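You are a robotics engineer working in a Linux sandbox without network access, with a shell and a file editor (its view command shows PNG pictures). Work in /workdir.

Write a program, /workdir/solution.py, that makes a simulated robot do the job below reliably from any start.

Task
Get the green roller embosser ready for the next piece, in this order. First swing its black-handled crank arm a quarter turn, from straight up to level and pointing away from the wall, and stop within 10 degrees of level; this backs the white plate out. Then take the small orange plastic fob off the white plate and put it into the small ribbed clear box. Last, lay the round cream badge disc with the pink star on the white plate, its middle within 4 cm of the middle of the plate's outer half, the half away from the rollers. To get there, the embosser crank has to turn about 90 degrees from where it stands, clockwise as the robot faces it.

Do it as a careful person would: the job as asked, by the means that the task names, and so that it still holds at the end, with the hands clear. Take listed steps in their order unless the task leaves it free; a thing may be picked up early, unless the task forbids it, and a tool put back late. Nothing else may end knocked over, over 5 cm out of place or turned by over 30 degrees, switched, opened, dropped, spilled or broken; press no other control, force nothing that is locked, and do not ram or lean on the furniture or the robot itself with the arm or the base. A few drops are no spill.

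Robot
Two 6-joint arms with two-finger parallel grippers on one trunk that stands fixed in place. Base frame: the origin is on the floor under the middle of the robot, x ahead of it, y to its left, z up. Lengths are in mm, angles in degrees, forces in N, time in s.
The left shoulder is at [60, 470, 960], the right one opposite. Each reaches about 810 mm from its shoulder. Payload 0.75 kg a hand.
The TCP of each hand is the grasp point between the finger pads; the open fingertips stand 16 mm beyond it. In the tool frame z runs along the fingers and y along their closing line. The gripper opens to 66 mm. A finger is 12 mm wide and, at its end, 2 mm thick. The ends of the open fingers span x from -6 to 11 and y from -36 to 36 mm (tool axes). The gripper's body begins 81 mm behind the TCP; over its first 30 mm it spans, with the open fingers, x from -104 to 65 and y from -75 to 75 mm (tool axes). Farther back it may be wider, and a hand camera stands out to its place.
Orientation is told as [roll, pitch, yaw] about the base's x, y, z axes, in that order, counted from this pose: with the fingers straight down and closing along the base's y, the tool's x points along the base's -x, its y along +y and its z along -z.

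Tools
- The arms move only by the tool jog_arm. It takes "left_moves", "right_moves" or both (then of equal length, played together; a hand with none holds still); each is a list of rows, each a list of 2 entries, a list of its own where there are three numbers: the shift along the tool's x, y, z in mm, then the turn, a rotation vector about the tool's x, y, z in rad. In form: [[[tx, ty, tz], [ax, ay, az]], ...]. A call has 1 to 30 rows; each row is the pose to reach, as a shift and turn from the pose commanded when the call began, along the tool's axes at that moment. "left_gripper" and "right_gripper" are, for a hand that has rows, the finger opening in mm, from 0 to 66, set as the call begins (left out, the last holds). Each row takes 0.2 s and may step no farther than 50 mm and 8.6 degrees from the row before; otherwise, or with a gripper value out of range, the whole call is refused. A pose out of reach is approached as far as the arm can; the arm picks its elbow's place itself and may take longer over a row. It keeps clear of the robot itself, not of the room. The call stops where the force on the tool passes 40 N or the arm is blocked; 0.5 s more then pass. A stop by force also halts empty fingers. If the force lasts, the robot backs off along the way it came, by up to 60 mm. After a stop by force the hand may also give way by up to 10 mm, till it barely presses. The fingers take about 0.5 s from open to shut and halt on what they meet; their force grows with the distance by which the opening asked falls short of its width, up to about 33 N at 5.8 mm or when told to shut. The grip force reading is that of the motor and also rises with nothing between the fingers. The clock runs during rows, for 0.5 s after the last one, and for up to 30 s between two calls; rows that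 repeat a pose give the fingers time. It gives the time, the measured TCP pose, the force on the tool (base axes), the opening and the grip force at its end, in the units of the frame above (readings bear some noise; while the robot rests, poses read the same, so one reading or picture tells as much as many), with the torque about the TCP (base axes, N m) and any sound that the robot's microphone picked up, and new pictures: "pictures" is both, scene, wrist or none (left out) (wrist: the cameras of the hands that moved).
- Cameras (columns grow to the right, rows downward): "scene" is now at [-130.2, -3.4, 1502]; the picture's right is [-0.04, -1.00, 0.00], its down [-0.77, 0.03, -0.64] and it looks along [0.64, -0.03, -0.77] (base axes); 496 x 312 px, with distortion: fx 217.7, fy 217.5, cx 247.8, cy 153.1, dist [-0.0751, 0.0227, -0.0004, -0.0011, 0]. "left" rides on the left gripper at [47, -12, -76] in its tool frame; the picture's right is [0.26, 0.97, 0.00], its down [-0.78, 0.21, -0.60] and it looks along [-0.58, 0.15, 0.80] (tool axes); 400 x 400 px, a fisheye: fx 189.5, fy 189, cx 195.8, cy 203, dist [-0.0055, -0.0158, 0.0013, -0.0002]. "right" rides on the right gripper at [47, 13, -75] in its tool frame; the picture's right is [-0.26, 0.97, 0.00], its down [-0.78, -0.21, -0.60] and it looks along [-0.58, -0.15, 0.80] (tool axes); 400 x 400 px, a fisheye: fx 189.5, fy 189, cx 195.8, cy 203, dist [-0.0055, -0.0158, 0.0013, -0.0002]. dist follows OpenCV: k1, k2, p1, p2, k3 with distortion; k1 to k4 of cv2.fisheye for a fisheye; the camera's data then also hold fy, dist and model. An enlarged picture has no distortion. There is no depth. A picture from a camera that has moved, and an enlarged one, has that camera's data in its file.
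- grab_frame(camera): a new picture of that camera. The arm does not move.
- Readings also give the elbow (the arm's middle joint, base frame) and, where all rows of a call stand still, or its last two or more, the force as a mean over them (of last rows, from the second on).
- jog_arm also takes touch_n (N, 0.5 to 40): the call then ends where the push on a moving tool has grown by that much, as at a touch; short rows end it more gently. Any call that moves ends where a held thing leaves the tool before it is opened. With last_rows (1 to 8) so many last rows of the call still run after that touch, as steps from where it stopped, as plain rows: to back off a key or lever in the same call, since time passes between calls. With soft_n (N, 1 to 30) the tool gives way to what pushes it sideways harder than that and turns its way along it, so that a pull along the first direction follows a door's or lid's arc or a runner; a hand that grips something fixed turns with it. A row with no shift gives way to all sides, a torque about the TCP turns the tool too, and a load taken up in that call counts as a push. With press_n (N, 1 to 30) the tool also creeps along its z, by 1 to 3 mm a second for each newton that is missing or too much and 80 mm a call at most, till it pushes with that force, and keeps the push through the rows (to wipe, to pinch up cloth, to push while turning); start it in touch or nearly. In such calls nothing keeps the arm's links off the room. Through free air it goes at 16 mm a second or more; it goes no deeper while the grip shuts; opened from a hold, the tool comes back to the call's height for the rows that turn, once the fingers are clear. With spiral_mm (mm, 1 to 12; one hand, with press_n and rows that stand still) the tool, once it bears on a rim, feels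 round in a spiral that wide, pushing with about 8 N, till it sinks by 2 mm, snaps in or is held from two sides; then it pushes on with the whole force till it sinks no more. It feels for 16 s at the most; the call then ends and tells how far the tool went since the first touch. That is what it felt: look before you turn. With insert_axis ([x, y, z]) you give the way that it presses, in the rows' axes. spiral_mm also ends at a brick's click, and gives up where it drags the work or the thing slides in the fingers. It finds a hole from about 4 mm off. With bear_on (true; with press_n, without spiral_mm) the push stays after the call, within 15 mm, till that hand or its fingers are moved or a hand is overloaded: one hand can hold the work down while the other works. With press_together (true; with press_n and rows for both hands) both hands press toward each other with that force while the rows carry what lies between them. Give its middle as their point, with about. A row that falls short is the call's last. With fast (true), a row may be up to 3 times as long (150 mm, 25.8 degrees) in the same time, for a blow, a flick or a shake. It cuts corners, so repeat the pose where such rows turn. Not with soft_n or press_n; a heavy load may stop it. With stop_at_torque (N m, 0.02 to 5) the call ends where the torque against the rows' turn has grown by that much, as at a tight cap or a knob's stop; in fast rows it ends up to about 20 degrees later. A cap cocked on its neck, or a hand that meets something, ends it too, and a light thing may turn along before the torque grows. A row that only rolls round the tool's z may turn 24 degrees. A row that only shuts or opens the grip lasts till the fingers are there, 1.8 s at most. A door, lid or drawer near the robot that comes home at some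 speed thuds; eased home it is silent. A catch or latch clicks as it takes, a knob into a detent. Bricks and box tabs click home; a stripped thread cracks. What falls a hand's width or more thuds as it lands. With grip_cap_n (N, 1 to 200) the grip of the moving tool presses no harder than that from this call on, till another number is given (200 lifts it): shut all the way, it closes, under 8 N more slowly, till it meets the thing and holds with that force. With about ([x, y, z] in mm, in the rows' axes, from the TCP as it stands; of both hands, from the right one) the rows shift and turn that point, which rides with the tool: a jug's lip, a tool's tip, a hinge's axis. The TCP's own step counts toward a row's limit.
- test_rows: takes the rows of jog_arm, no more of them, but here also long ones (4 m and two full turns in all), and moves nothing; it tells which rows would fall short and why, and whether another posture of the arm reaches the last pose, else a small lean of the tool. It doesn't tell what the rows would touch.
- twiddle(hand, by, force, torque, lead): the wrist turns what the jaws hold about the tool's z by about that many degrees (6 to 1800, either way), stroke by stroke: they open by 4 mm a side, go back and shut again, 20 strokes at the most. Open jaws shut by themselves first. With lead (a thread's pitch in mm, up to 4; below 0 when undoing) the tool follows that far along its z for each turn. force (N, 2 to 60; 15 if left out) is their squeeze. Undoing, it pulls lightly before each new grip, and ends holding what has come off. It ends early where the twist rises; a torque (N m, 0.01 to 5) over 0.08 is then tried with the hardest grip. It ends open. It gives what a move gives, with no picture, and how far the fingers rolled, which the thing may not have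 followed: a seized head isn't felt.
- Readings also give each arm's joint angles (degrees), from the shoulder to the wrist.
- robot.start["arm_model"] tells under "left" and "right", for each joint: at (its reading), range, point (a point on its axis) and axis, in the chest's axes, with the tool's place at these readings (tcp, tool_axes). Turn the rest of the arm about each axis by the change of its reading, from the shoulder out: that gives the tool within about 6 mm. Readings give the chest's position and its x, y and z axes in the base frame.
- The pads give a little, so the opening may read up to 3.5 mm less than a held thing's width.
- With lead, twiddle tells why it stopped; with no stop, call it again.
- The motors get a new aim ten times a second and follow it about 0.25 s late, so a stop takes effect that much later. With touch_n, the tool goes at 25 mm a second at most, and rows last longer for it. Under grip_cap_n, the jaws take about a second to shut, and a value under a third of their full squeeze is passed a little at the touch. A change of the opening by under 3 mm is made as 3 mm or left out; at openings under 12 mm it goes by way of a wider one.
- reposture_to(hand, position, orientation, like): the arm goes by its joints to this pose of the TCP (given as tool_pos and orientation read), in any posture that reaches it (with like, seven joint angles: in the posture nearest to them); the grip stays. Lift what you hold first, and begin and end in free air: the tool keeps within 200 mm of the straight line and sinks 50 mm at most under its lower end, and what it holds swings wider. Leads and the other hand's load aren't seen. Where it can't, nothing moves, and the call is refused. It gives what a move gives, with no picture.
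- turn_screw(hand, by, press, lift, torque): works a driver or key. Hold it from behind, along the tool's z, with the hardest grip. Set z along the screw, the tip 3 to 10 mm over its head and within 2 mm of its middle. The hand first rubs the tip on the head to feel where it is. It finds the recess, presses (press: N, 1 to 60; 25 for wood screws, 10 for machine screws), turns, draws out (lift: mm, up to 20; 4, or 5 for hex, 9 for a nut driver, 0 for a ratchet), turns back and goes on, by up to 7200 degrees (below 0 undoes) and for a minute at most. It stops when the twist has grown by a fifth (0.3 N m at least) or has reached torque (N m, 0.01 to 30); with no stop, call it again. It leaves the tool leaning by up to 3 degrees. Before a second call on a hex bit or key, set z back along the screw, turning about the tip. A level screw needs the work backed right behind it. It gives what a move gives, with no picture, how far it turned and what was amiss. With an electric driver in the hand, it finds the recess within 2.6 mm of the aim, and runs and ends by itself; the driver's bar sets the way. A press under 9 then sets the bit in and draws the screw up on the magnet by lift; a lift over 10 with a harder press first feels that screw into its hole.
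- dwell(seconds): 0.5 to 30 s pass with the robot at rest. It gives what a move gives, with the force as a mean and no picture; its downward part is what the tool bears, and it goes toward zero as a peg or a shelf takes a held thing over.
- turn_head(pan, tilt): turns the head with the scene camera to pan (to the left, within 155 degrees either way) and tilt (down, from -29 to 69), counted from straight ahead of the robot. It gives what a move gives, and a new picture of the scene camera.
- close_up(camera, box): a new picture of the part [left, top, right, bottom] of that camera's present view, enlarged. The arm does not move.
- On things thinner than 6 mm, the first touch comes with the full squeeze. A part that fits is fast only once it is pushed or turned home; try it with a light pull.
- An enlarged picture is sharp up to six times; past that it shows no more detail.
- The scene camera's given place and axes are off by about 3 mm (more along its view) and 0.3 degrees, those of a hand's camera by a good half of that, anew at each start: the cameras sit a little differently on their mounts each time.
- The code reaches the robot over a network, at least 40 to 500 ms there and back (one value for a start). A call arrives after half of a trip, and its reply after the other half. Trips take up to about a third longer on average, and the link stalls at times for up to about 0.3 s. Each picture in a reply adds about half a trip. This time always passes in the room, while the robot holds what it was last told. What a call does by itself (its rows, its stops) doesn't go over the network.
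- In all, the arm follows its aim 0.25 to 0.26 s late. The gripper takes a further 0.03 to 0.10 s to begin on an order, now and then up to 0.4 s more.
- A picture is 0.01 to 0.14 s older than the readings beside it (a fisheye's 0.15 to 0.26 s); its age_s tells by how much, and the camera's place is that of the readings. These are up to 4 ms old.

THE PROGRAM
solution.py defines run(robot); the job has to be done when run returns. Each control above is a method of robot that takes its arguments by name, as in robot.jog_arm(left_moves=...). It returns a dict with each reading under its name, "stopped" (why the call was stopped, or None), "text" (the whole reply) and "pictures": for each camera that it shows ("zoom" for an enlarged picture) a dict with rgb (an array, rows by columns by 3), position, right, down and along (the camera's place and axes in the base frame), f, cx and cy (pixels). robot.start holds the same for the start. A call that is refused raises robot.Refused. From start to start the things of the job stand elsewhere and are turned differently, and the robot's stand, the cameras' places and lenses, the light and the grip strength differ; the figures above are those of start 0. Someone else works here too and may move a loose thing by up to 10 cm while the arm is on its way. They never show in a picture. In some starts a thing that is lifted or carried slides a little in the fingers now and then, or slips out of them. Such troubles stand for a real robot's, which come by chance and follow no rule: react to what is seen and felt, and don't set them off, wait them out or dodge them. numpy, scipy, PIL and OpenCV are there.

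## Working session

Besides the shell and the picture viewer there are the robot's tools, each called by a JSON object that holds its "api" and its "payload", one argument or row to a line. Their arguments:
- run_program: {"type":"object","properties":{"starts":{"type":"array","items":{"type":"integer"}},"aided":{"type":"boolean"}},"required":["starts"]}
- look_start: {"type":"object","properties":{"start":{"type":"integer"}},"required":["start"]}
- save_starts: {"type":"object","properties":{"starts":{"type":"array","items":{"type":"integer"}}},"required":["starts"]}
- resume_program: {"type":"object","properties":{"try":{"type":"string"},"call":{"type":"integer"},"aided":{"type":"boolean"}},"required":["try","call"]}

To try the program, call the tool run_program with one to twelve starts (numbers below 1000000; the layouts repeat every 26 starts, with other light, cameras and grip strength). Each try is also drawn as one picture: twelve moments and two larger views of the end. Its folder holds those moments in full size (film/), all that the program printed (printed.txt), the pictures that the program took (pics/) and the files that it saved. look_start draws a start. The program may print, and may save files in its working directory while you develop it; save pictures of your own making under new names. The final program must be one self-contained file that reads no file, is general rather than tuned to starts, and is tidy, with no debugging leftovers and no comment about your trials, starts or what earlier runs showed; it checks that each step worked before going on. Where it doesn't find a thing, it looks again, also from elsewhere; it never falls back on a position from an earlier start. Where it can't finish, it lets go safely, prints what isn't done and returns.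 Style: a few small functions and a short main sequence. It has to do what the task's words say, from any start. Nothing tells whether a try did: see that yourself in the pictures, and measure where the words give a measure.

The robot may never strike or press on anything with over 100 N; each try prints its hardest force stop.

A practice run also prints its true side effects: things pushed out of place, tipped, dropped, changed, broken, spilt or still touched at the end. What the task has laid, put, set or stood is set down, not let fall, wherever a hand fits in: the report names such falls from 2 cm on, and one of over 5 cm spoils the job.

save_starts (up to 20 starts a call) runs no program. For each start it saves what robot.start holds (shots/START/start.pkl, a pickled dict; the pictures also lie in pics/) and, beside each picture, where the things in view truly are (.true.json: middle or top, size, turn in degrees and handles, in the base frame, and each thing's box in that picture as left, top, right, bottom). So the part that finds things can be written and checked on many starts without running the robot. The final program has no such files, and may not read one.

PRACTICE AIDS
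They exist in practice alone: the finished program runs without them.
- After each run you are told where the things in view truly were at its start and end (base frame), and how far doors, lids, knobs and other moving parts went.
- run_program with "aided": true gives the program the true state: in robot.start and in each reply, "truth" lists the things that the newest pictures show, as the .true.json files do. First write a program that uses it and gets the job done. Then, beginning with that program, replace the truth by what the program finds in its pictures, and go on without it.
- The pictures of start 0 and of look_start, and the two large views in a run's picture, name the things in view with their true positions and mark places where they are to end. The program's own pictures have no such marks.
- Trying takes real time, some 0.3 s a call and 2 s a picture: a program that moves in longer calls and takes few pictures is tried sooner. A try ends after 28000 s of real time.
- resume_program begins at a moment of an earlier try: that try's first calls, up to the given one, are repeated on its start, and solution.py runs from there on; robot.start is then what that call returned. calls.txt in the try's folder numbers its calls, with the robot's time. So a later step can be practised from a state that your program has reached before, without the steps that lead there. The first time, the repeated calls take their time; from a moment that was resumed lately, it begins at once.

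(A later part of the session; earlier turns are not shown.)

{"api": "run_program", "payload": {
  "starts": [75,76,77,78,79,80,81,82,83,84,85,86]
}}

```text
start 75: the program ran to its end; ended at 242 s after 115 calls; force stops 0; side effects: none; picture: runs/024_start75/film.png
truly, at the start (base frame, mm): embosser crank middle [501.0, 200.0, 977.0], turned to 180.0 degrees (shut 0.0, open 720.0); prepaid fob middle [370.0, 95.0, 835.0], turned -90.0 degrees; ribbed clear box middle [440.0, -75.0, 825.0], turned -90.0 degrees; printed badge front middle [280.0, -70.0, 802.0], turned -90.0 degrees; embosser platen top top [370.0, 145.0, 831.0], turned 0.0 degrees; glitter shaker middle [510.0, 534.0, 1278.0], turned 8.0 degrees; taped case of key rings middle [570.0, 605.0, 1310.0], turned 0.0 degrees; embosser roller middle [370.0, 200.0, 853.0], turned to 143.2 degrees (shut 0.0, open 360.0)
truly, at the end (base frame, mm): embosser crank middle [501.0, 148.0, 922.0], turned to 86.4 degrees (shut 0.0, open 720.0); prepaid fob middle [441.0, -73.0, 808.0], turned -90.0 degrees; ribbed clear box middle [440.0, -75.0, 825.0], turned -90.0 degrees; printed badge front middle [372.0, 67.0, 833.0], turned -71.0 degrees; embosser platen top top [370.0, 116.0, 831.0], turned 0.0 degrees; embosser roller middle [370.0, 200.0, 853.0], turned to 68.8 degrees (shut 0.0, open 360.0); embosser platen middle [370.0, 116.0, 826.0], slid to 26.4 (shut 0.0, open 220.0)
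truly, parts that move: embosser crank turns from 0 (shut) to 720 (open) degrees: 180 at the start, 86.4 to 180.8 on the way, 86.4 at the end; embosser roller turns from 0 (shut) to 360 (open) degrees: 143.2 at the start, 68.8 to 143.2 on the way, 68.8 at the end; embosser platen slides from 0 (shut) to 220 (open) mm: 55 at the start, 26.4 to 55.3 on the way, 26.4 at the end
All done.

start 76: the program ran to its end; ended at 200 s after 118 calls; force stops 0; side effects: none; picture: runs/024_start76/film.png
truly, at the start (base frame, mm): embosser crank middle [501.0, 200.0, 977.0], turned to 180.0 degrees (shut 0.0, open 720.0); prepaid fob middle [370.0, 95.0, 835.0], turned -90.0 degrees; ribbed clear box middle [440.0, -75.0, 825.0], turned -90.0 degrees; printed badge front middle [280.0, -70.0, 802.0], turned -90.0 degrees; embosser platen top top [370.0, 145.0, 831.0], turned 0.0 degrees; glitter shaker middle [510.0, 534.0, 1278.0], turned 8.0 degrees; glitter shaker middle [553.0, 534.0, 1278.0], turned 0.0 degrees; glitter shaker middle [598.0, 534.0, 1278.0], turned 3.0 degrees; taped case of key rings middle [570.0, 605.0, 1310.0], turned 0.0 degrees; glitter shaker middle [641.0, 534.0, 1278.0], turned 13.0 degrees; embosser roller middle [370.0, 200.0, 853.0], turned to 143.2 degrees (shut 0.0, open 360.0); glitter shaker middle [699.0, 532.0, 1278.0], turned 12.0 degrees
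truly, at the end (base frame, mm): embosser crank middle [501.0, 148.0, 926.0], turned to 91.3 degrees (shut 0.0, open 720.0); prepaid fob middle [438.0, -76.0, 808.0], turned -90.0 degrees; ribbed clear box middle [440.0, -75.0, 825.0], turned -90.0 degrees; printed badge front middle [371.0, 67.0, 833.0], turned -90.0 degrees; embosser platen top top [370.0, 118.0, 831.0], turned 0.0 degrees; glitter shaker middle [510.0, 534.0, 1278.0], turned 8.0 degrees; glitter shaker middle [553.0, 534.0, 1278.0], turned 0.0 degrees; embosser roller middle [370.0, 200.0, 853.0], turned to 72.7 degrees (shut 0.0, open 360.0); glitter shaker middle [598.0, 534.0, 1278.0], turned 3.0 degrees; taped case of key rings middle [570.0, 605.0, 1310.0], turned 0.0 degrees; glitter shaker middle [641.0, 534.0, 1278.0], turned 13.0 degrees; embosser platen middle [370.0, 118.0, 826.0], slid to 27.9 (shut 0.0, open 220.0)
truly, parts that move: embosser crank turns from 0 (shut) to 720 (open) degrees: 180 at the start, 91.3 to 180 on the way, 91.3 at the end; embosser roller turns from 0 (shut) to 360 (open) degrees: 143.2 at the start, 72.7 to 143.3 on the way, 72.7 at the end; embosser platen slides from 0 (shut) to 220 (open) mm: 55 at the start, 27.9 to 55 on the way, 27.9 at the end
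All done.

start 77: the program ran to its end; ended at 194 s after 112 calls; force stops 0; side effects: none; picture: runs/024_start77/film.png
truly, at the start (base frame, mm): embosser crank middle [501.0, 350.0, 977.0], turned to 180.0 degrees (shut 0.0, open 720.0); prepaid fob middle [370.0, 245.0, 835.0], turned -90.0 degrees; ribbed clear box middle [440.0, 75.0, 825.0], turned -90.0 degrees; printed badge front middle [280.0, 80.0, 802.0], turned -90.0 degrees; embosser platen top top [370.0, 295.0, 831.0], turned 0.0 degrees; embosser platen middle [370.0, 295.0, 826.0], slid to 55.0 (shut 0.0, open 220.0)
truly, at the end (base frame, mm): embosser crank middle [501.0, 298.0, 926.0], turned to 91.3 degrees (shut 0.0, open 720.0); prepaid fob middle [441.0, 78.0, 808.0], turned -91.0 degrees; ribbed clear box middle [440.0, 75.0, 825.0], turned -90.0 degrees; printed badge front middle [372.0, 217.0, 833.0], turned -75.0 degrees; embosser platen top top [370.0, 268.0, 831.0], turned 0.0 degrees; embosser roller middle [370.0, 350.0, 853.0], turned to 72.6 degrees (shut 0.0, open 360.0); embosser platen middle [370.0, 268.0, 826.0], slid to 27.9 (shut 0.0, open 220.0)
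truly, parts that move: embosser crank turns from 0 (shut) to 720 (open) degrees: 180 at the start, 91.3 to 181.2 on the way, 91.3 at the end; embosser platen slides from 0 (shut) to 220 (open) mm: 55 at the start, 27.9 to 55.4 on the way, 27.9 at the end; embosser roller turns from 0 (shut) to 360 (open) degrees: 72.7 at the start, 72.6 to 72.7 on the way, 72.6 at the end
All done.

start 78: the program ran to its end; ended at 192 s after 106 calls; force stops 0; side effects: none; picture: runs/024_start78/film.png
truly, at the start (base frame, mm): embosser crank middle [501.0, 250.0, 977.0], turned to 180.0 degrees (shut 0.0, open 720.0); prepaid fob middle [370.0, 145.0, 835.0], turned -90.0 degrees; ribbed clear box middle [440.0, -25.0, 825.0], turned -90.0 degrees; printed badge front middle [280.0, -20.0, 802.0], turned -90.0 degrees; embosser platen top top [370.0, 195.0, 831.0], turned 0.0 degrees; embosser roller middle [370.0, 250.0, 853.0], turned to 143.2 degrees (shut 0.0, open 360.0); embosser platen middle [370.0, 195.0, 826.0], slid to 55.0 (shut 0.0, open 220.0)
truly, at the end (base frame, mm): embosser crank middle [501.0, 198.0, 927.0], turned to 91.7 degrees (shut 0.0, open 720.0); prepaid fob middle [451.0, -34.0, 808.0], turned -46.0 degrees; ribbed clear box middle [440.0, -25.0, 825.0], turned -90.0 degrees; printed badge front middle [370.0, 119.0, 833.0], turned -75.0 degrees; embosser platen top top [370.0, 168.0, 831.0], turned 0.0 degrees; embosser roller middle [370.0, 250.0, 853.0], turned to 72.9 degrees (shut 0.0, open 360.0); glitter shaker middle [553.0, 584.0, 1278.0], turned 0.0 degrees; glitter shaker middle [598.0, 584.0, 1278.0], turned 3.0 degrees; embosser platen middle [370.0, 168.0, 826.0], slid to 28.0 (shut 0.0,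 open 220.0); taped case of key rings middle [570.0, 655.0, 1310.0], turned 0.0 degrees; glitter shaker middle [641.0, 584.0, 1278.0], turned 13.0 degrees
truly, parts that move: embosser crank turns from 0 (shut) to 720 (open) degrees: 180 at the start, 91.7 to 180.5 on the way, 91.7 at the end; embosser roller turns from 0 (shut) to 360 (open) degrees: 143.2 at the start, 72.9 to 143.6 on the way, 72.9 at the end; embosser platen slides from 0 (shut) to 220 (open) mm: 55 at the start, 28 to 55.1 on the way, 28 at the end
All done.

start 79: the program ran to its end; ended at 215 s after 125 calls; force stops 0; side effects: none; picture: runs/024_start79/film.png
truly, at the start (base frame, mm): embosser crank middle [501.0, 250.0, 977.0], turned to 180.0 degrees (shut 0.0, open 720.0); prepaid fob middle [370.0, 145.0, 835.0], turned -90.0 degrees; ribbed clear box middle [440.0, -25.0, 825.0], turned -90.0 degrees; printed badge front middle [280.0, -20.0, 802.0], turned -90.0 degrees; embosser platen top top [370.0, 195.0, 831.0], turned 0.0 degrees; embosser platen middle [370.0, 195.0, 826.0], slid to 55.0 (shut 0.0, open 220.0); glitter shaker middle [510.0, 584.0, 1278.0], turned 8.0 degrees
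truly, at the end (base frame, mm): embosser crank middle [501.0, 198.0, 924.0], turned to 89.2 degrees (shut 0.0, open 720.0); prepaid fob middle [455.0, -38.0, 808.0], turned -44.0 degrees; ribbed clear box middle [441.0, -26.0, 825.0], turned -90.0 degrees; printed badge front middle [371.0, 118.0, 833.0], turned -74.0 degrees; embosser platen top top [370.0, 167.0, 831.0], turned 0.0 degrees; embosser roller middle [370.0, 250.0, 853.0], turned to 71.0 degrees (shut 0.0, open 360.0); glitter shaker middle [553.0, 584.0, 1278.0], turned 0.0 degrees; glitter shaker middle [598.0, 584.0, 1278.0], turned 3.0 degrees; embosser platen middle [370.0, 167.0, 826.0], slid to 27.3 (shut 0.0, open 220.0); taped case of key rings middle [570.0, 655.0, 1310.0], turned 0.0 degrees; glitter shaker middle [641.0, 584.0, 1278.0], turned 13.0 degrees
truly, parts that move: embosser crank turns from 0 (shut) to 720 (open) degrees: 180 at the start, 89.2 to 180 on the way, 89.2 at the end; embosser platen slides from 0 (shut) to 220 (open) mm: 55 at the start, 27.3 to 55 on the way, 27.3 at the end; embosser roller turns from 0 (shut) to 360 (open) degrees: 73.6 at the start, 71 to 73.6 on the way, 71 at the end
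All done.

start 80: the program ran to its end; ended at 184 s after 108 calls; force stops 0; side effects: none; picture: runs/024_start80/film.png
truly, at the start (base frame, mm): embosser crank middle [501.0, 350.0, 977.0], turned to 180.0 degrees (shut 0.0, open 720.0); prepaid fob middle [370.0, 245.0, 835.0], turned -90.0 degrees; ribbed clear box middle [440.0, 75.0, 825.0], turned -90.0 degrees; printed badge front middle [280.0, 80.0, 802.0], turned -90.0 degrees; embosser platen top top [370.0, 295.0, 831.0], turned 0.0 degrees; embosser platen middle [370.0, 295.0, 826.0], slid to 55.0 (shut 0.0, open 220.0); glitter shaker middle [510.0, 684.0, 1278.0], turned 8.0 degrees
truly, at the end (base frame, mm): embosser crank middle [501.0, 298.0, 927.0], turned to 92.2 degrees (shut 0.0, open 720.0); prepaid fob middle [440.0, 78.0, 808.0], turned -91.0 degrees; ribbed clear box middle [440.0, 75.0, 825.0], turned -90.0 degrees; printed badge front middle [370.0, 220.0, 833.0], turned -74.0 degrees; embosser platen top top [370.0, 268.0, 831.0], turned 0.0 degrees; embosser roller middle [370.0, 350.0, 853.0], turned to 73.4 degrees (shut 0.0, open 360.0); embosser platen middle [370.0, 268.0, 826.0], slid to 28.2 (shut 0.0, open 220.0)
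truly, parts that move: embosser crank turns from 0 (shut) to 720 (open) degrees: 180 at the start, 92.2 to 180.7 on the way, 92.2 at the end; embosser platen slides from 0 (shut) to 220 (open) mm: 55 at the start, 28.2 to 55.2 on the way, 28.2 at the end; embosser roller turns from 0 (shut) to 360 (open) degrees: 73.4 at the start, 73.4 to 73.4 on the way, 73.4 at the end
All done.

start 81: the program ran to its end; ended at 187 s after 113 calls; force stops 0; side effects: none; picture: runs/024_start81/film.png
truly, at the start (base frame, mm): embosser crank middle [501.0, 200.0, 977.0], turned to 180.0 degrees (shut 0.0, open 720.0); prepaid fob middle [370.0, 95.0, 835.0], turned -90.0 degrees; ribbed clear box middle [440.0, -75.0, 825.0], turned -90.0 degrees; printed badge front middle [280.0, -70.0, 802.0], turned -90.0 degrees; embosser platen top top [370.0, 145.0, 831.0], turned 0.0 degrees; glitter shaker middle [510.0, 534.0, 1278.0], turned 8.0 degrees; glitter shaker middle [553.0, 534.0, 1278.0], turned 0.0 degrees; glitter shaker middle [598.0, 534.0, 1278.0], turned 3.0 degrees; taped case of key rings middle [570.0, 605.0, 1310.0], turned 0.0 degrees; glitter shaker middle [641.0, 534.0, 1278.0], turned 13.0 degrees; embosser roller middle [370.0, 200.0, 853.0], turned to 143.2 degrees (shut 0.0, open 360.0); glitter shaker middle [699.0, 532.0, 1278.0], turned 12.0 degrees
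truly, at the end (base frame, mm): embosser crank middle [501.0, 148.0, 925.0], turned to 89.8 degrees (shut 0.0, open 720.0); prepaid fob middle [440.0, -75.0, 808.0], turned -90.0 degrees; ribbed clear box middle [439.0, -75.0, 825.0], turned -90.0 degrees; printed badge front middle [369.0, 69.0, 833.0], turned -90.0 degrees; embosser platen top top [370.0, 117.0, 831.0], turned 0.0 degrees; embosser roller middle [370.0, 200.0, 853.0], turned to 71.5 degrees (shut 0.0, open 360.0); embosser platen middle [370.0, 117.0, 826.0], slid to 27.4 (shut 0.0, open 220.0)
truly, parts that move: embosser crank turns from 0 (shut) to 720 (open) degrees: 180 at the start, 89.8 to 180.2 on the way, 89.8 at the end; embosser roller turns from 0 (shut) to 360 (open) degrees: 143.2 at the start, 71.5 to 143.4 on the way, 71.5 at the end; embosser platen slides from 0 (shut) to 220 (open) mm: 55 at the start, 27.4 to 55 on the way, 27.4 at the end
All done.

start 82: the program ran to its end; ended at 221 s after 133 calls; force stops 0; side effects: none; picture: runs/024_start82/film.png
truly, at the start (base frame, mm): embosser crank middle [501.0, 200.0, 977.0], turned to 180.0 degrees (shut 0.0, open 720.0); prepaid fob middle [370.0, 95.0, 835.0], turned -90.0 degrees; ribbed clear box middle [440.0, -75.0, 825.0], turned -90.0 degrees; printed badge front middle [280.0, -70.0, 802.0], turned -90.0 degrees; embosser platen top top [370.0, 145.0, 831.0], turned 0.0 degrees; glitter shaker middle [510.0, 534.0, 1278.0], turned 8.0 degrees; glitter shaker middle [553.0, 534.0, 1278.0], turned 0.0 degrees; glitter shaker middle [598.0, 534.0, 1278.0], turned 3.0 degrees; taped case of key rings middle [570.0, 605.0, 1310.0], turned 0.0 degrees; glitter shaker middle [641.0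, 534.0, 1278.0], turned 13.0 degrees; embosser roller middle [370.0, 200.0, 853.0], turned to 143.2 degrees (shut 0.0, open 360.0); glitter shaker middle [699.0, 532.0, 1278.0], turned 12.0 degrees
truly, at the end (base frame, mm): embosser crank middle [501.0, 148.0, 926.0], turned to 90.7 degrees (shut 0.0, open 720.0); prepaid fob middle [442.0, -79.0, 808.0], turned -177.0 degrees; ribbed clear box middle [440.0, -76.0, 825.0], turned -89.0 degrees; printed badge front middle [370.0, 68.0, 833.0], turned -44.0 degrees; embosser platen top top [370.0, 118.0, 831.0], turned 0.0 degrees; embosser roller middle [370.0, 200.0, 853.0], turned to 72.2 degrees (shut 0.0, open 360.0); embosser roller bearings middle [370.0, 200.0, 853.0], slid to -0.0 (shut 0.0, open 3.0); embosser platen middle [370.0, 118.0, 826.0], slid to 27.7 (shut 0.0, open 220.0)
truly, parts that move: embosser crank turns from 0 (shut) to 720 (open) degrees: 180 at the start, 90.7 to 180 on the way, 90.7 at the end; embosser roller turns from 0 (shut) to 360 (open) degrees: 143.2 at the start, 72.2 to 143.2 on the way, 72.2 at the end; embosser platen slides from 0 (shut) to 220 (open) mm: 55 at the start, 27.7 to 55 on the way, 27.7 at the end; embosser roller bearings slides from 0 (shut) to 3 (open) mm: -0 at the start, -0 to -0 on the way, -0 at the end
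All done.

start 83: the program ran to its end; ended at 294 s after 156 calls; force stops 0; side effects: none; picture: runs/024_start83/film.png
truly, at the start (base frame, mm): embosser crank middle [501.0, 350.0, 977.0], turned to 180.0 degrees (shut 0.0, open 720.0); prepaid fob middle [370.0, 245.0, 835.0], turned -90.0 degrees; ribbed clear box middle [440.0, 75.0, 825.0], turned -90.0 degrees; printed badge front middle [280.0, 80.0, 802.0], turned -90.0 degrees; embosser platen top top [370.0, 295.0, 831.0], turned 0.0 degrees; embosser platen middle [370.0, 295.0, 826.0], slid to 55.0 (shut 0.0, open 220.0); glitter shaker middle [510.0, 684.0, 1278.0], turned 8.0 degrees
truly, at the end (base frame, mm): embosser crank middle [501.0, 298.0, 925.0], turned to 90.3 degrees (shut 0.0, open 720.0); prepaid fob middle [441.0, 75.0, 808.0], turned -89.0 degrees; ribbed clear box middle [440.0, 75.0, 825.0], turned -90.0 degrees; printed badge front middle [369.0, 220.0, 833.0], turned -107.0 degrees; embosser platen top top [370.0, 268.0, 831.0], turned 0.0 degrees; embosser roller middle [370.0, 350.0, 853.0], turned to 71.9 degrees (shut 0.0, open 360.0); embosser platen middle [370.0, 268.0, 826.0], slid to 27.6 (shut 0.0, open 220.0)
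truly, parts that move: embosser crank turns from 0 (shut) to 720 (open) degrees: 180 at the start, 90.3 to 180.1 on the way, 90.3 at the end; embosser platen slides from 0 (shut) to 220 (open) mm: 55 at the start, 27.6 to 55 on the way, 27.6 at the end; embosser roller turns from 0 (shut) to 360 (open) degrees: 73.6 at the start, 71.9 to 73.6 on the way, 71.9 at the end; laminator power switch turns from -24 (shut) to 24 (open) degrees: -24 at the start, -24 to -24 on the way, -24 at the end
Trouble: the badge slipped out
Trouble: the hand camera does not see the badge
All done.

start 84: the program ran to its end; ended at 220 s after 119 calls; force stops 0; side effects: none; picture: runs/024_start84/film.png
truly, at the start (base frame, mm): embosser crank middle [501.0, 200.0, 977.0], turned to 180.0 degrees (shut 0.0, open 720.0); prepaid fob middle [370.0, 95.0, 835.0], turned -90.0 degrees; ribbed clear box middle [440.0, -75.0, 825.0], turned -90.0 degrees; printed badge front middle [280.0, -70.0, 802.0], turned -90.0 degrees; embosser platen top top [370.0, 145.0, 831.0], turned 0.0 degrees; glitter shaker middle [510.0, 534.0, 1278.0], turned 8.0 degrees; glitter shaker middle [553.0, 534.0, 1278.0], turned 0.0 degrees; glitter shaker middle [598.0, 534.0, 1278.0], turned 3.0 degrees; taped case of key rings middle [570.0, 605.0, 1310.0], turned 0.0 degrees; glitter shaker middle [641.0, 534.0, 1278.0], turned 13.0 degrees; embosser roller middle [370.0, 200.0, 853.0], turned to 143.2 degrees (shut 0.0, open 360.0); glitter shaker middle [699.0, 532.0, 1278.0], turned 12.0 degrees
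truly, at the end (base frame, mm): embosser crank middle [501.0, 148.0, 925.0], turned to 90.2 degrees (shut 0.0, open 720.0); prepaid fob middle [442.0, -78.0, 808.0], turned -179.0 degrees; ribbed clear box middle [441.0, -75.0, 825.0], turned -89.0 degrees; printed badge front middle [371.0, 69.0, 833.0], turned -89.0 degrees; embosser platen top top [370.0, 118.0, 831.0], turned 0.0 degrees; glitter shaker middle [510.0, 534.0, 1278.0], turned 8.0 degrees; glitter shaker middle [553.0, 534.0, 1278.0], turned 0.0 degrees; embosser roller middle [370.0, 200.0, 853.0], turned to 71.8 degrees (shut 0.0, open 360.0); embosser platen middle [370.0, 118.0, 826.0], slid to 27.6 (shut 0.0, open 220.0)
truly, parts that move: embosser crank turns from 0 (shut) to 720 (open) degrees: 180 at the start, 90.2 to 180 on the way, 90.2 at the end; embosser roller turns from 0 (shut) to 360 (open) degrees: 143.2 at the start, 71.8 to 143.2 on the way, 71.8 at the end; embosser platen slides from 0 (shut) to 220 (open) mm: 55 at the start, 27.6 to 55 on the way, 27.6 at the end
All done.

start 85: the program ran to its end; ended at 237 s after 121 calls; force stops 0; side effects: none; picture: runs/024_start85/film.png
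truly, at the start (base frame, mm): embosser crank middle [501.0, 250.0, 977.0], turned to 180.0 degrees (shut 0.0, open 720.0); prepaid fob middle [370.0, 145.0, 835.0], turned -90.0 degrees; ribbed clear box middle [440.0, -25.0, 825.0], turned -90.0 degrees; printed badge front middle [280.0, -20.0, 802.0], turned -90.0 degrees; embosser platen top top [370.0, 195.0, 831.0], turned 0.0 degrees; glitter shaker middle [510.0, 584.0, 1278.0], turned 8.0 degrees; glitter shaker middle [553.0, 584.0, 1278.0], turned 0.0 degrees; glitter shaker middle [598.0, 584.0, 1278.0], turned 3.0 degrees; taped case of key rings middle [570.0, 655.0, 1310.0], turned 0.0 degrees; glitter shaker middle [641.0, 584.0, 1278.0], turned 13.0 degrees; embosser roller middle [370.0, 250.0, 853.0], turned to 143.2 degrees (shut 0.0, open 360.0); glitter shaker middle [699.0, 582.0, 1278.0], turned 12.0 degrees; embosser platen middle [370.0, 195.0, 826.0], slid to 55.0 (shut 0.0, open 220.0)
truly, at the end (base frame, mm): embosser crank middle [501.0, 198.0, 926.0], turned to 91.3 degrees (shut 0.0, open 720.0); prepaid fob middle [453.0, -34.0, 808.0], turned -47.0 degrees; ribbed clear box middle [440.0, -22.0, 825.0], turned -89.0 degrees; printed badge front middle [371.0, 119.0, 833.0], turned -72.0 degrees; embosser platen top top [370.0, 168.0, 831.0], turned 0.0 degrees; embosser roller middle [370.0, 250.0, 853.0], turned to 72.6 degrees (shut 0.0, open 360.0); glitter shaker middle [553.0, 584.0, 1278.0], turned 0.0 degrees; glitter shaker middle [598.0, 584.0, 1278.0], turned 3.0 degrees; embosser platen middle [370.0, 168.0, 826.0], slid to 27.9 (shut 0.0, open 220.0); taped case of key rings middle [570.0, 655.0, 1310.0], turned 0.0 degrees; glitter shaker middle [641.0, 584.0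, 1278.0], turned 13.0 degrees
truly, parts that move: embosser crank turns from 0 (shut) to 720 (open) degrees: 180 at the start, 91.3 to 180 on the way, 91.3 at the end; embosser roller turns from 0 (shut) to 360 (open) degrees: 143.2 at the start, 72.6 to 143.2 on the way, 72.6 at the end; embosser platen slides from 0 (shut) to 220 (open) mm: 55 at the start, 27.9 to 55 on the way, 27.9 at the end
All done.

start 86: the program ran to its end; ended at 248 s after 131 calls; force stops 0; side effects: none; picture: runs/024_start86/film.png
truly, at the start (base frame, mm): embosser crank middle [551.0, 250.0, 977.0], turned to 180.0 degrees (shut 0.0, open 720.0); prepaid fob middle [420.0, 145.0, 835.0], turned -90.0 degrees; ribbed clear box middle [490.0, -25.0, 825.0], turned -90.0 degrees; printed badge front middle [330.0, -20.0, 802.0], turned -90.0 degrees; embosser platen top top [420.0, 195.0, 831.0], turned 0.0 degrees; embosser roller middle [420.0, 250.0, 853.0], turned to 143.2 degrees (shut 0.0, open 360.0); embosser platen middle [420.0, 195.0, 826.0], slid to 55.0 (shut 0.0, open 220.0)
truly, at the end (base frame, mm): embosser crank middle [551.0, 198.0, 926.0], turned to 91.1 degrees (shut 0.0, open 720.0); prepaid fob middle [501.0, -37.0, 808.0], turned -49.0 degrees; ribbed clear box middle [491.0, -24.0, 825.0], turned -90.0 degrees; printed badge front middle [419.0, 119.0, 833.0], turned -74.0 degrees; embosser platen top top [420.0, 168.0, 831.0], turned 0.0 degrees; embosser roller middle [420.0, 250.0, 853.0], turned to 72.5 degrees (shut 0.0, open 360.0); glitter shaker middle [603.0, 584.0, 1278.0], turned 0.0 degrees; embosser platen middle [420.0, 168.0, 826.0], slid to 27.8 (shut 0.0, open 220.0); glitter shaker middle [648.0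, 584.0, 1278.0], turned 3.0 degrees
truly, parts that move: embosser crank turns from 0 (shut) to 720 (open) degrees: 180 at the start, 91.1 to 180 on the way, 91.1 at the end; embosser roller turns from 0 (shut) to 360 (open) degrees: 143.2 at the start, 72.5 to 143.2 on the way, 72.5 at the end; embosser platen slides from 0 (shut) to 220 (open) mm: 55 at the start, 27.8 to 55 on the way, 27.8 at the end
All done.
```

```bash
cd /workdir; md5sum solution.py dev/sol.py runs/024_start83/solution.py; ls runs/024_start83/pics | grep png | tail -28 | tr '\n' ' '; echo; sed -n '84,135p' runs/024_start83/calls.txt | cut -c1-110
```

```text
9883297d43fa12fcd187d29b231e56dc  solution.py
9883297d43fa12fcd187d29b231e56dc  dev/sol.py
9883297d43fa12fcd187d29b231e56dc  runs/024_start83/solution.py
078_left.png 082_left.png 094_left.png 095_zoom.png 098_left.png 100_left.png 111_zoom.png 114_left.png 116_left.png 118_left.png 120_left.png 122_left.png 125_left.png 130_left.png 139_zoom.png 141_left.png 144_left.png 146_left.png 149_zoom.png 152_left.png 154_left.png 156_left.png 158_left.png 163_left.png 173_left.png 175_left.png 177_left.png 185_zoom.png 
84 150.6 s jog_arm
85 152.0 s jog_arm
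86 153.4 s jog_arm
87 155.4 s jog_arm
88 157.8 s jog_arm
89 163.0 s jog_arm
90 164.4 s jog_arm
91 164.7 s close_up
92 178.5 s jog_arm
93 178.8 s grab_frame
94 181.2 s jog_arm
95 181.5 s grab_frame
96 183.5 s jog_arm
97 183.8 s grab_frame
98 185.6 s jog_arm
99 185.9 s grab_frame
100 187.7 s jog_arm
101 188.0 s grab_frame
102 189.8 s jog_arm
103 190.1 s grab_frame
104 192.4 s jog_arm
105 194.0 s jog_arm
106 195.4 s jog_arm
107 196.8 s jog_arm
108 197.1 s grab_frame
109 199.4 s jog_arm
110 201.7 s jog_arm
111 203.8 s jog_arm
112 206.3 s jog_arm
113 211.1 s jog_arm
114 212.4 s jog_arm
115 212.7 s close_up
116 221.4 s jog_arm
117 221.7 s grab_frame
118 226.4 s jog_arm
119 226.6 s grab_frame
120 228.9 s jog_arm
121 229.2 s grab_frame
122 234.8 s jog_arm
123 236.2 s jog_arm
124 236.4 s close_up
125 245.9 s jog_arm
126 246.2 s grab_frame
127 250.8 s jog_arm
128 251.1 s grab_frame
129 253.4 s jog_arm
130 253.7 s grab_frame
131 255.9 s jog_arm
132 256.2 s grab_frame
133 258.3 s jog_arm
134 259.7 s jog_arm
135 261.1 s jog_arm
```

View /workdir/runs/024_start83/film.png

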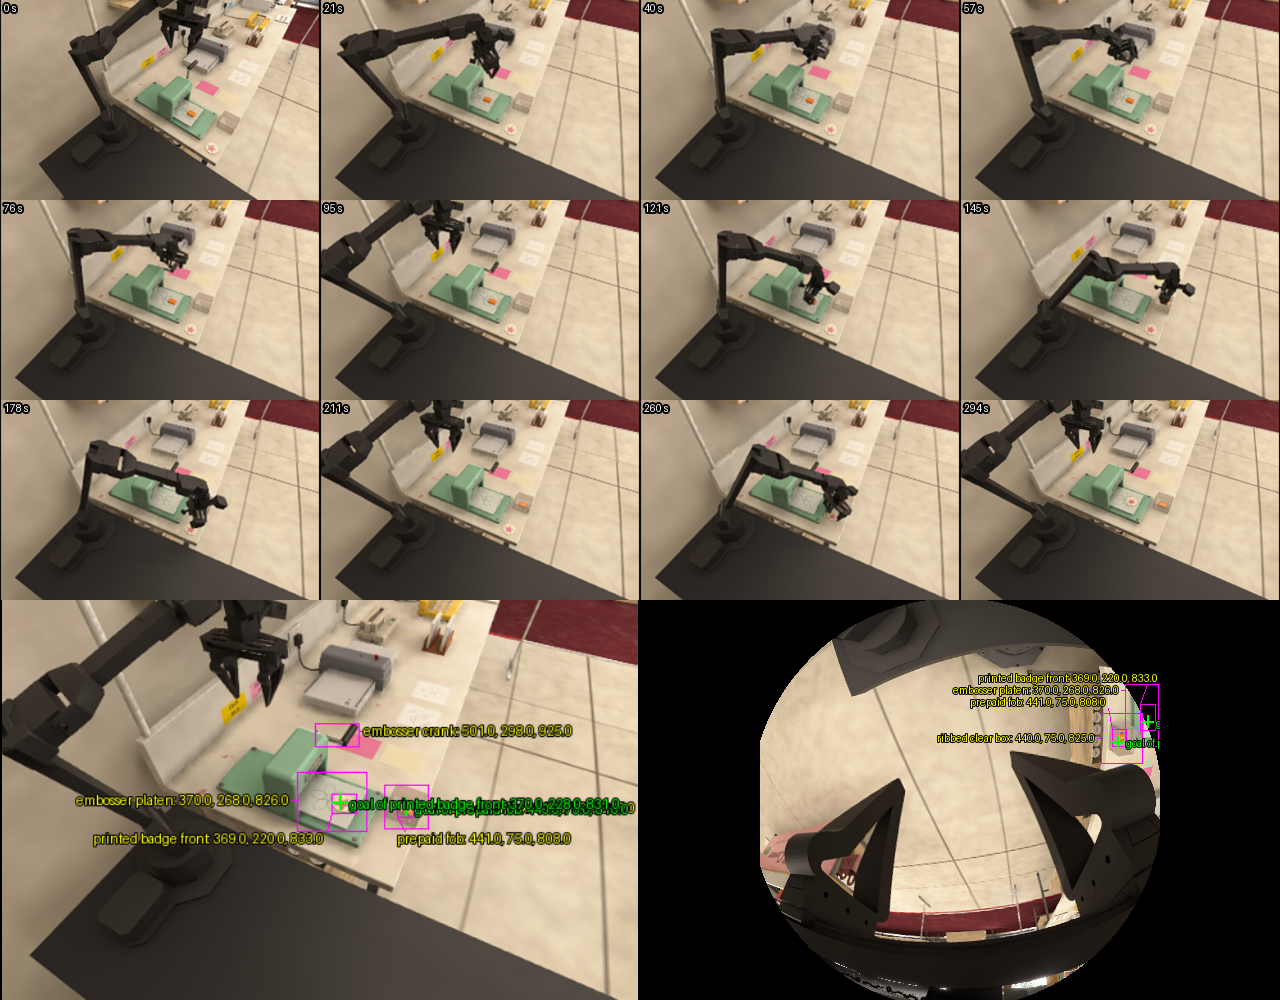

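```bash
cd /workdir; python3 - <<'E'
import cv2,numpy as np
d='runs/024_start83/pics/'; ims=[]
for n in ('130_left','141_left','144_left','146_left','152_left','154_left'):
    im=cv2.imread(d+n+'.png'); cv2.putText(im,n,(4,14),0,.5,(0,255,255),1); ims.append(im)
cv2.imwrite('dev/a.png',np.vstack([np.hstack(ims[:3]),np.hstack(ims[3:])]))
E
```

```text
(no output)
```

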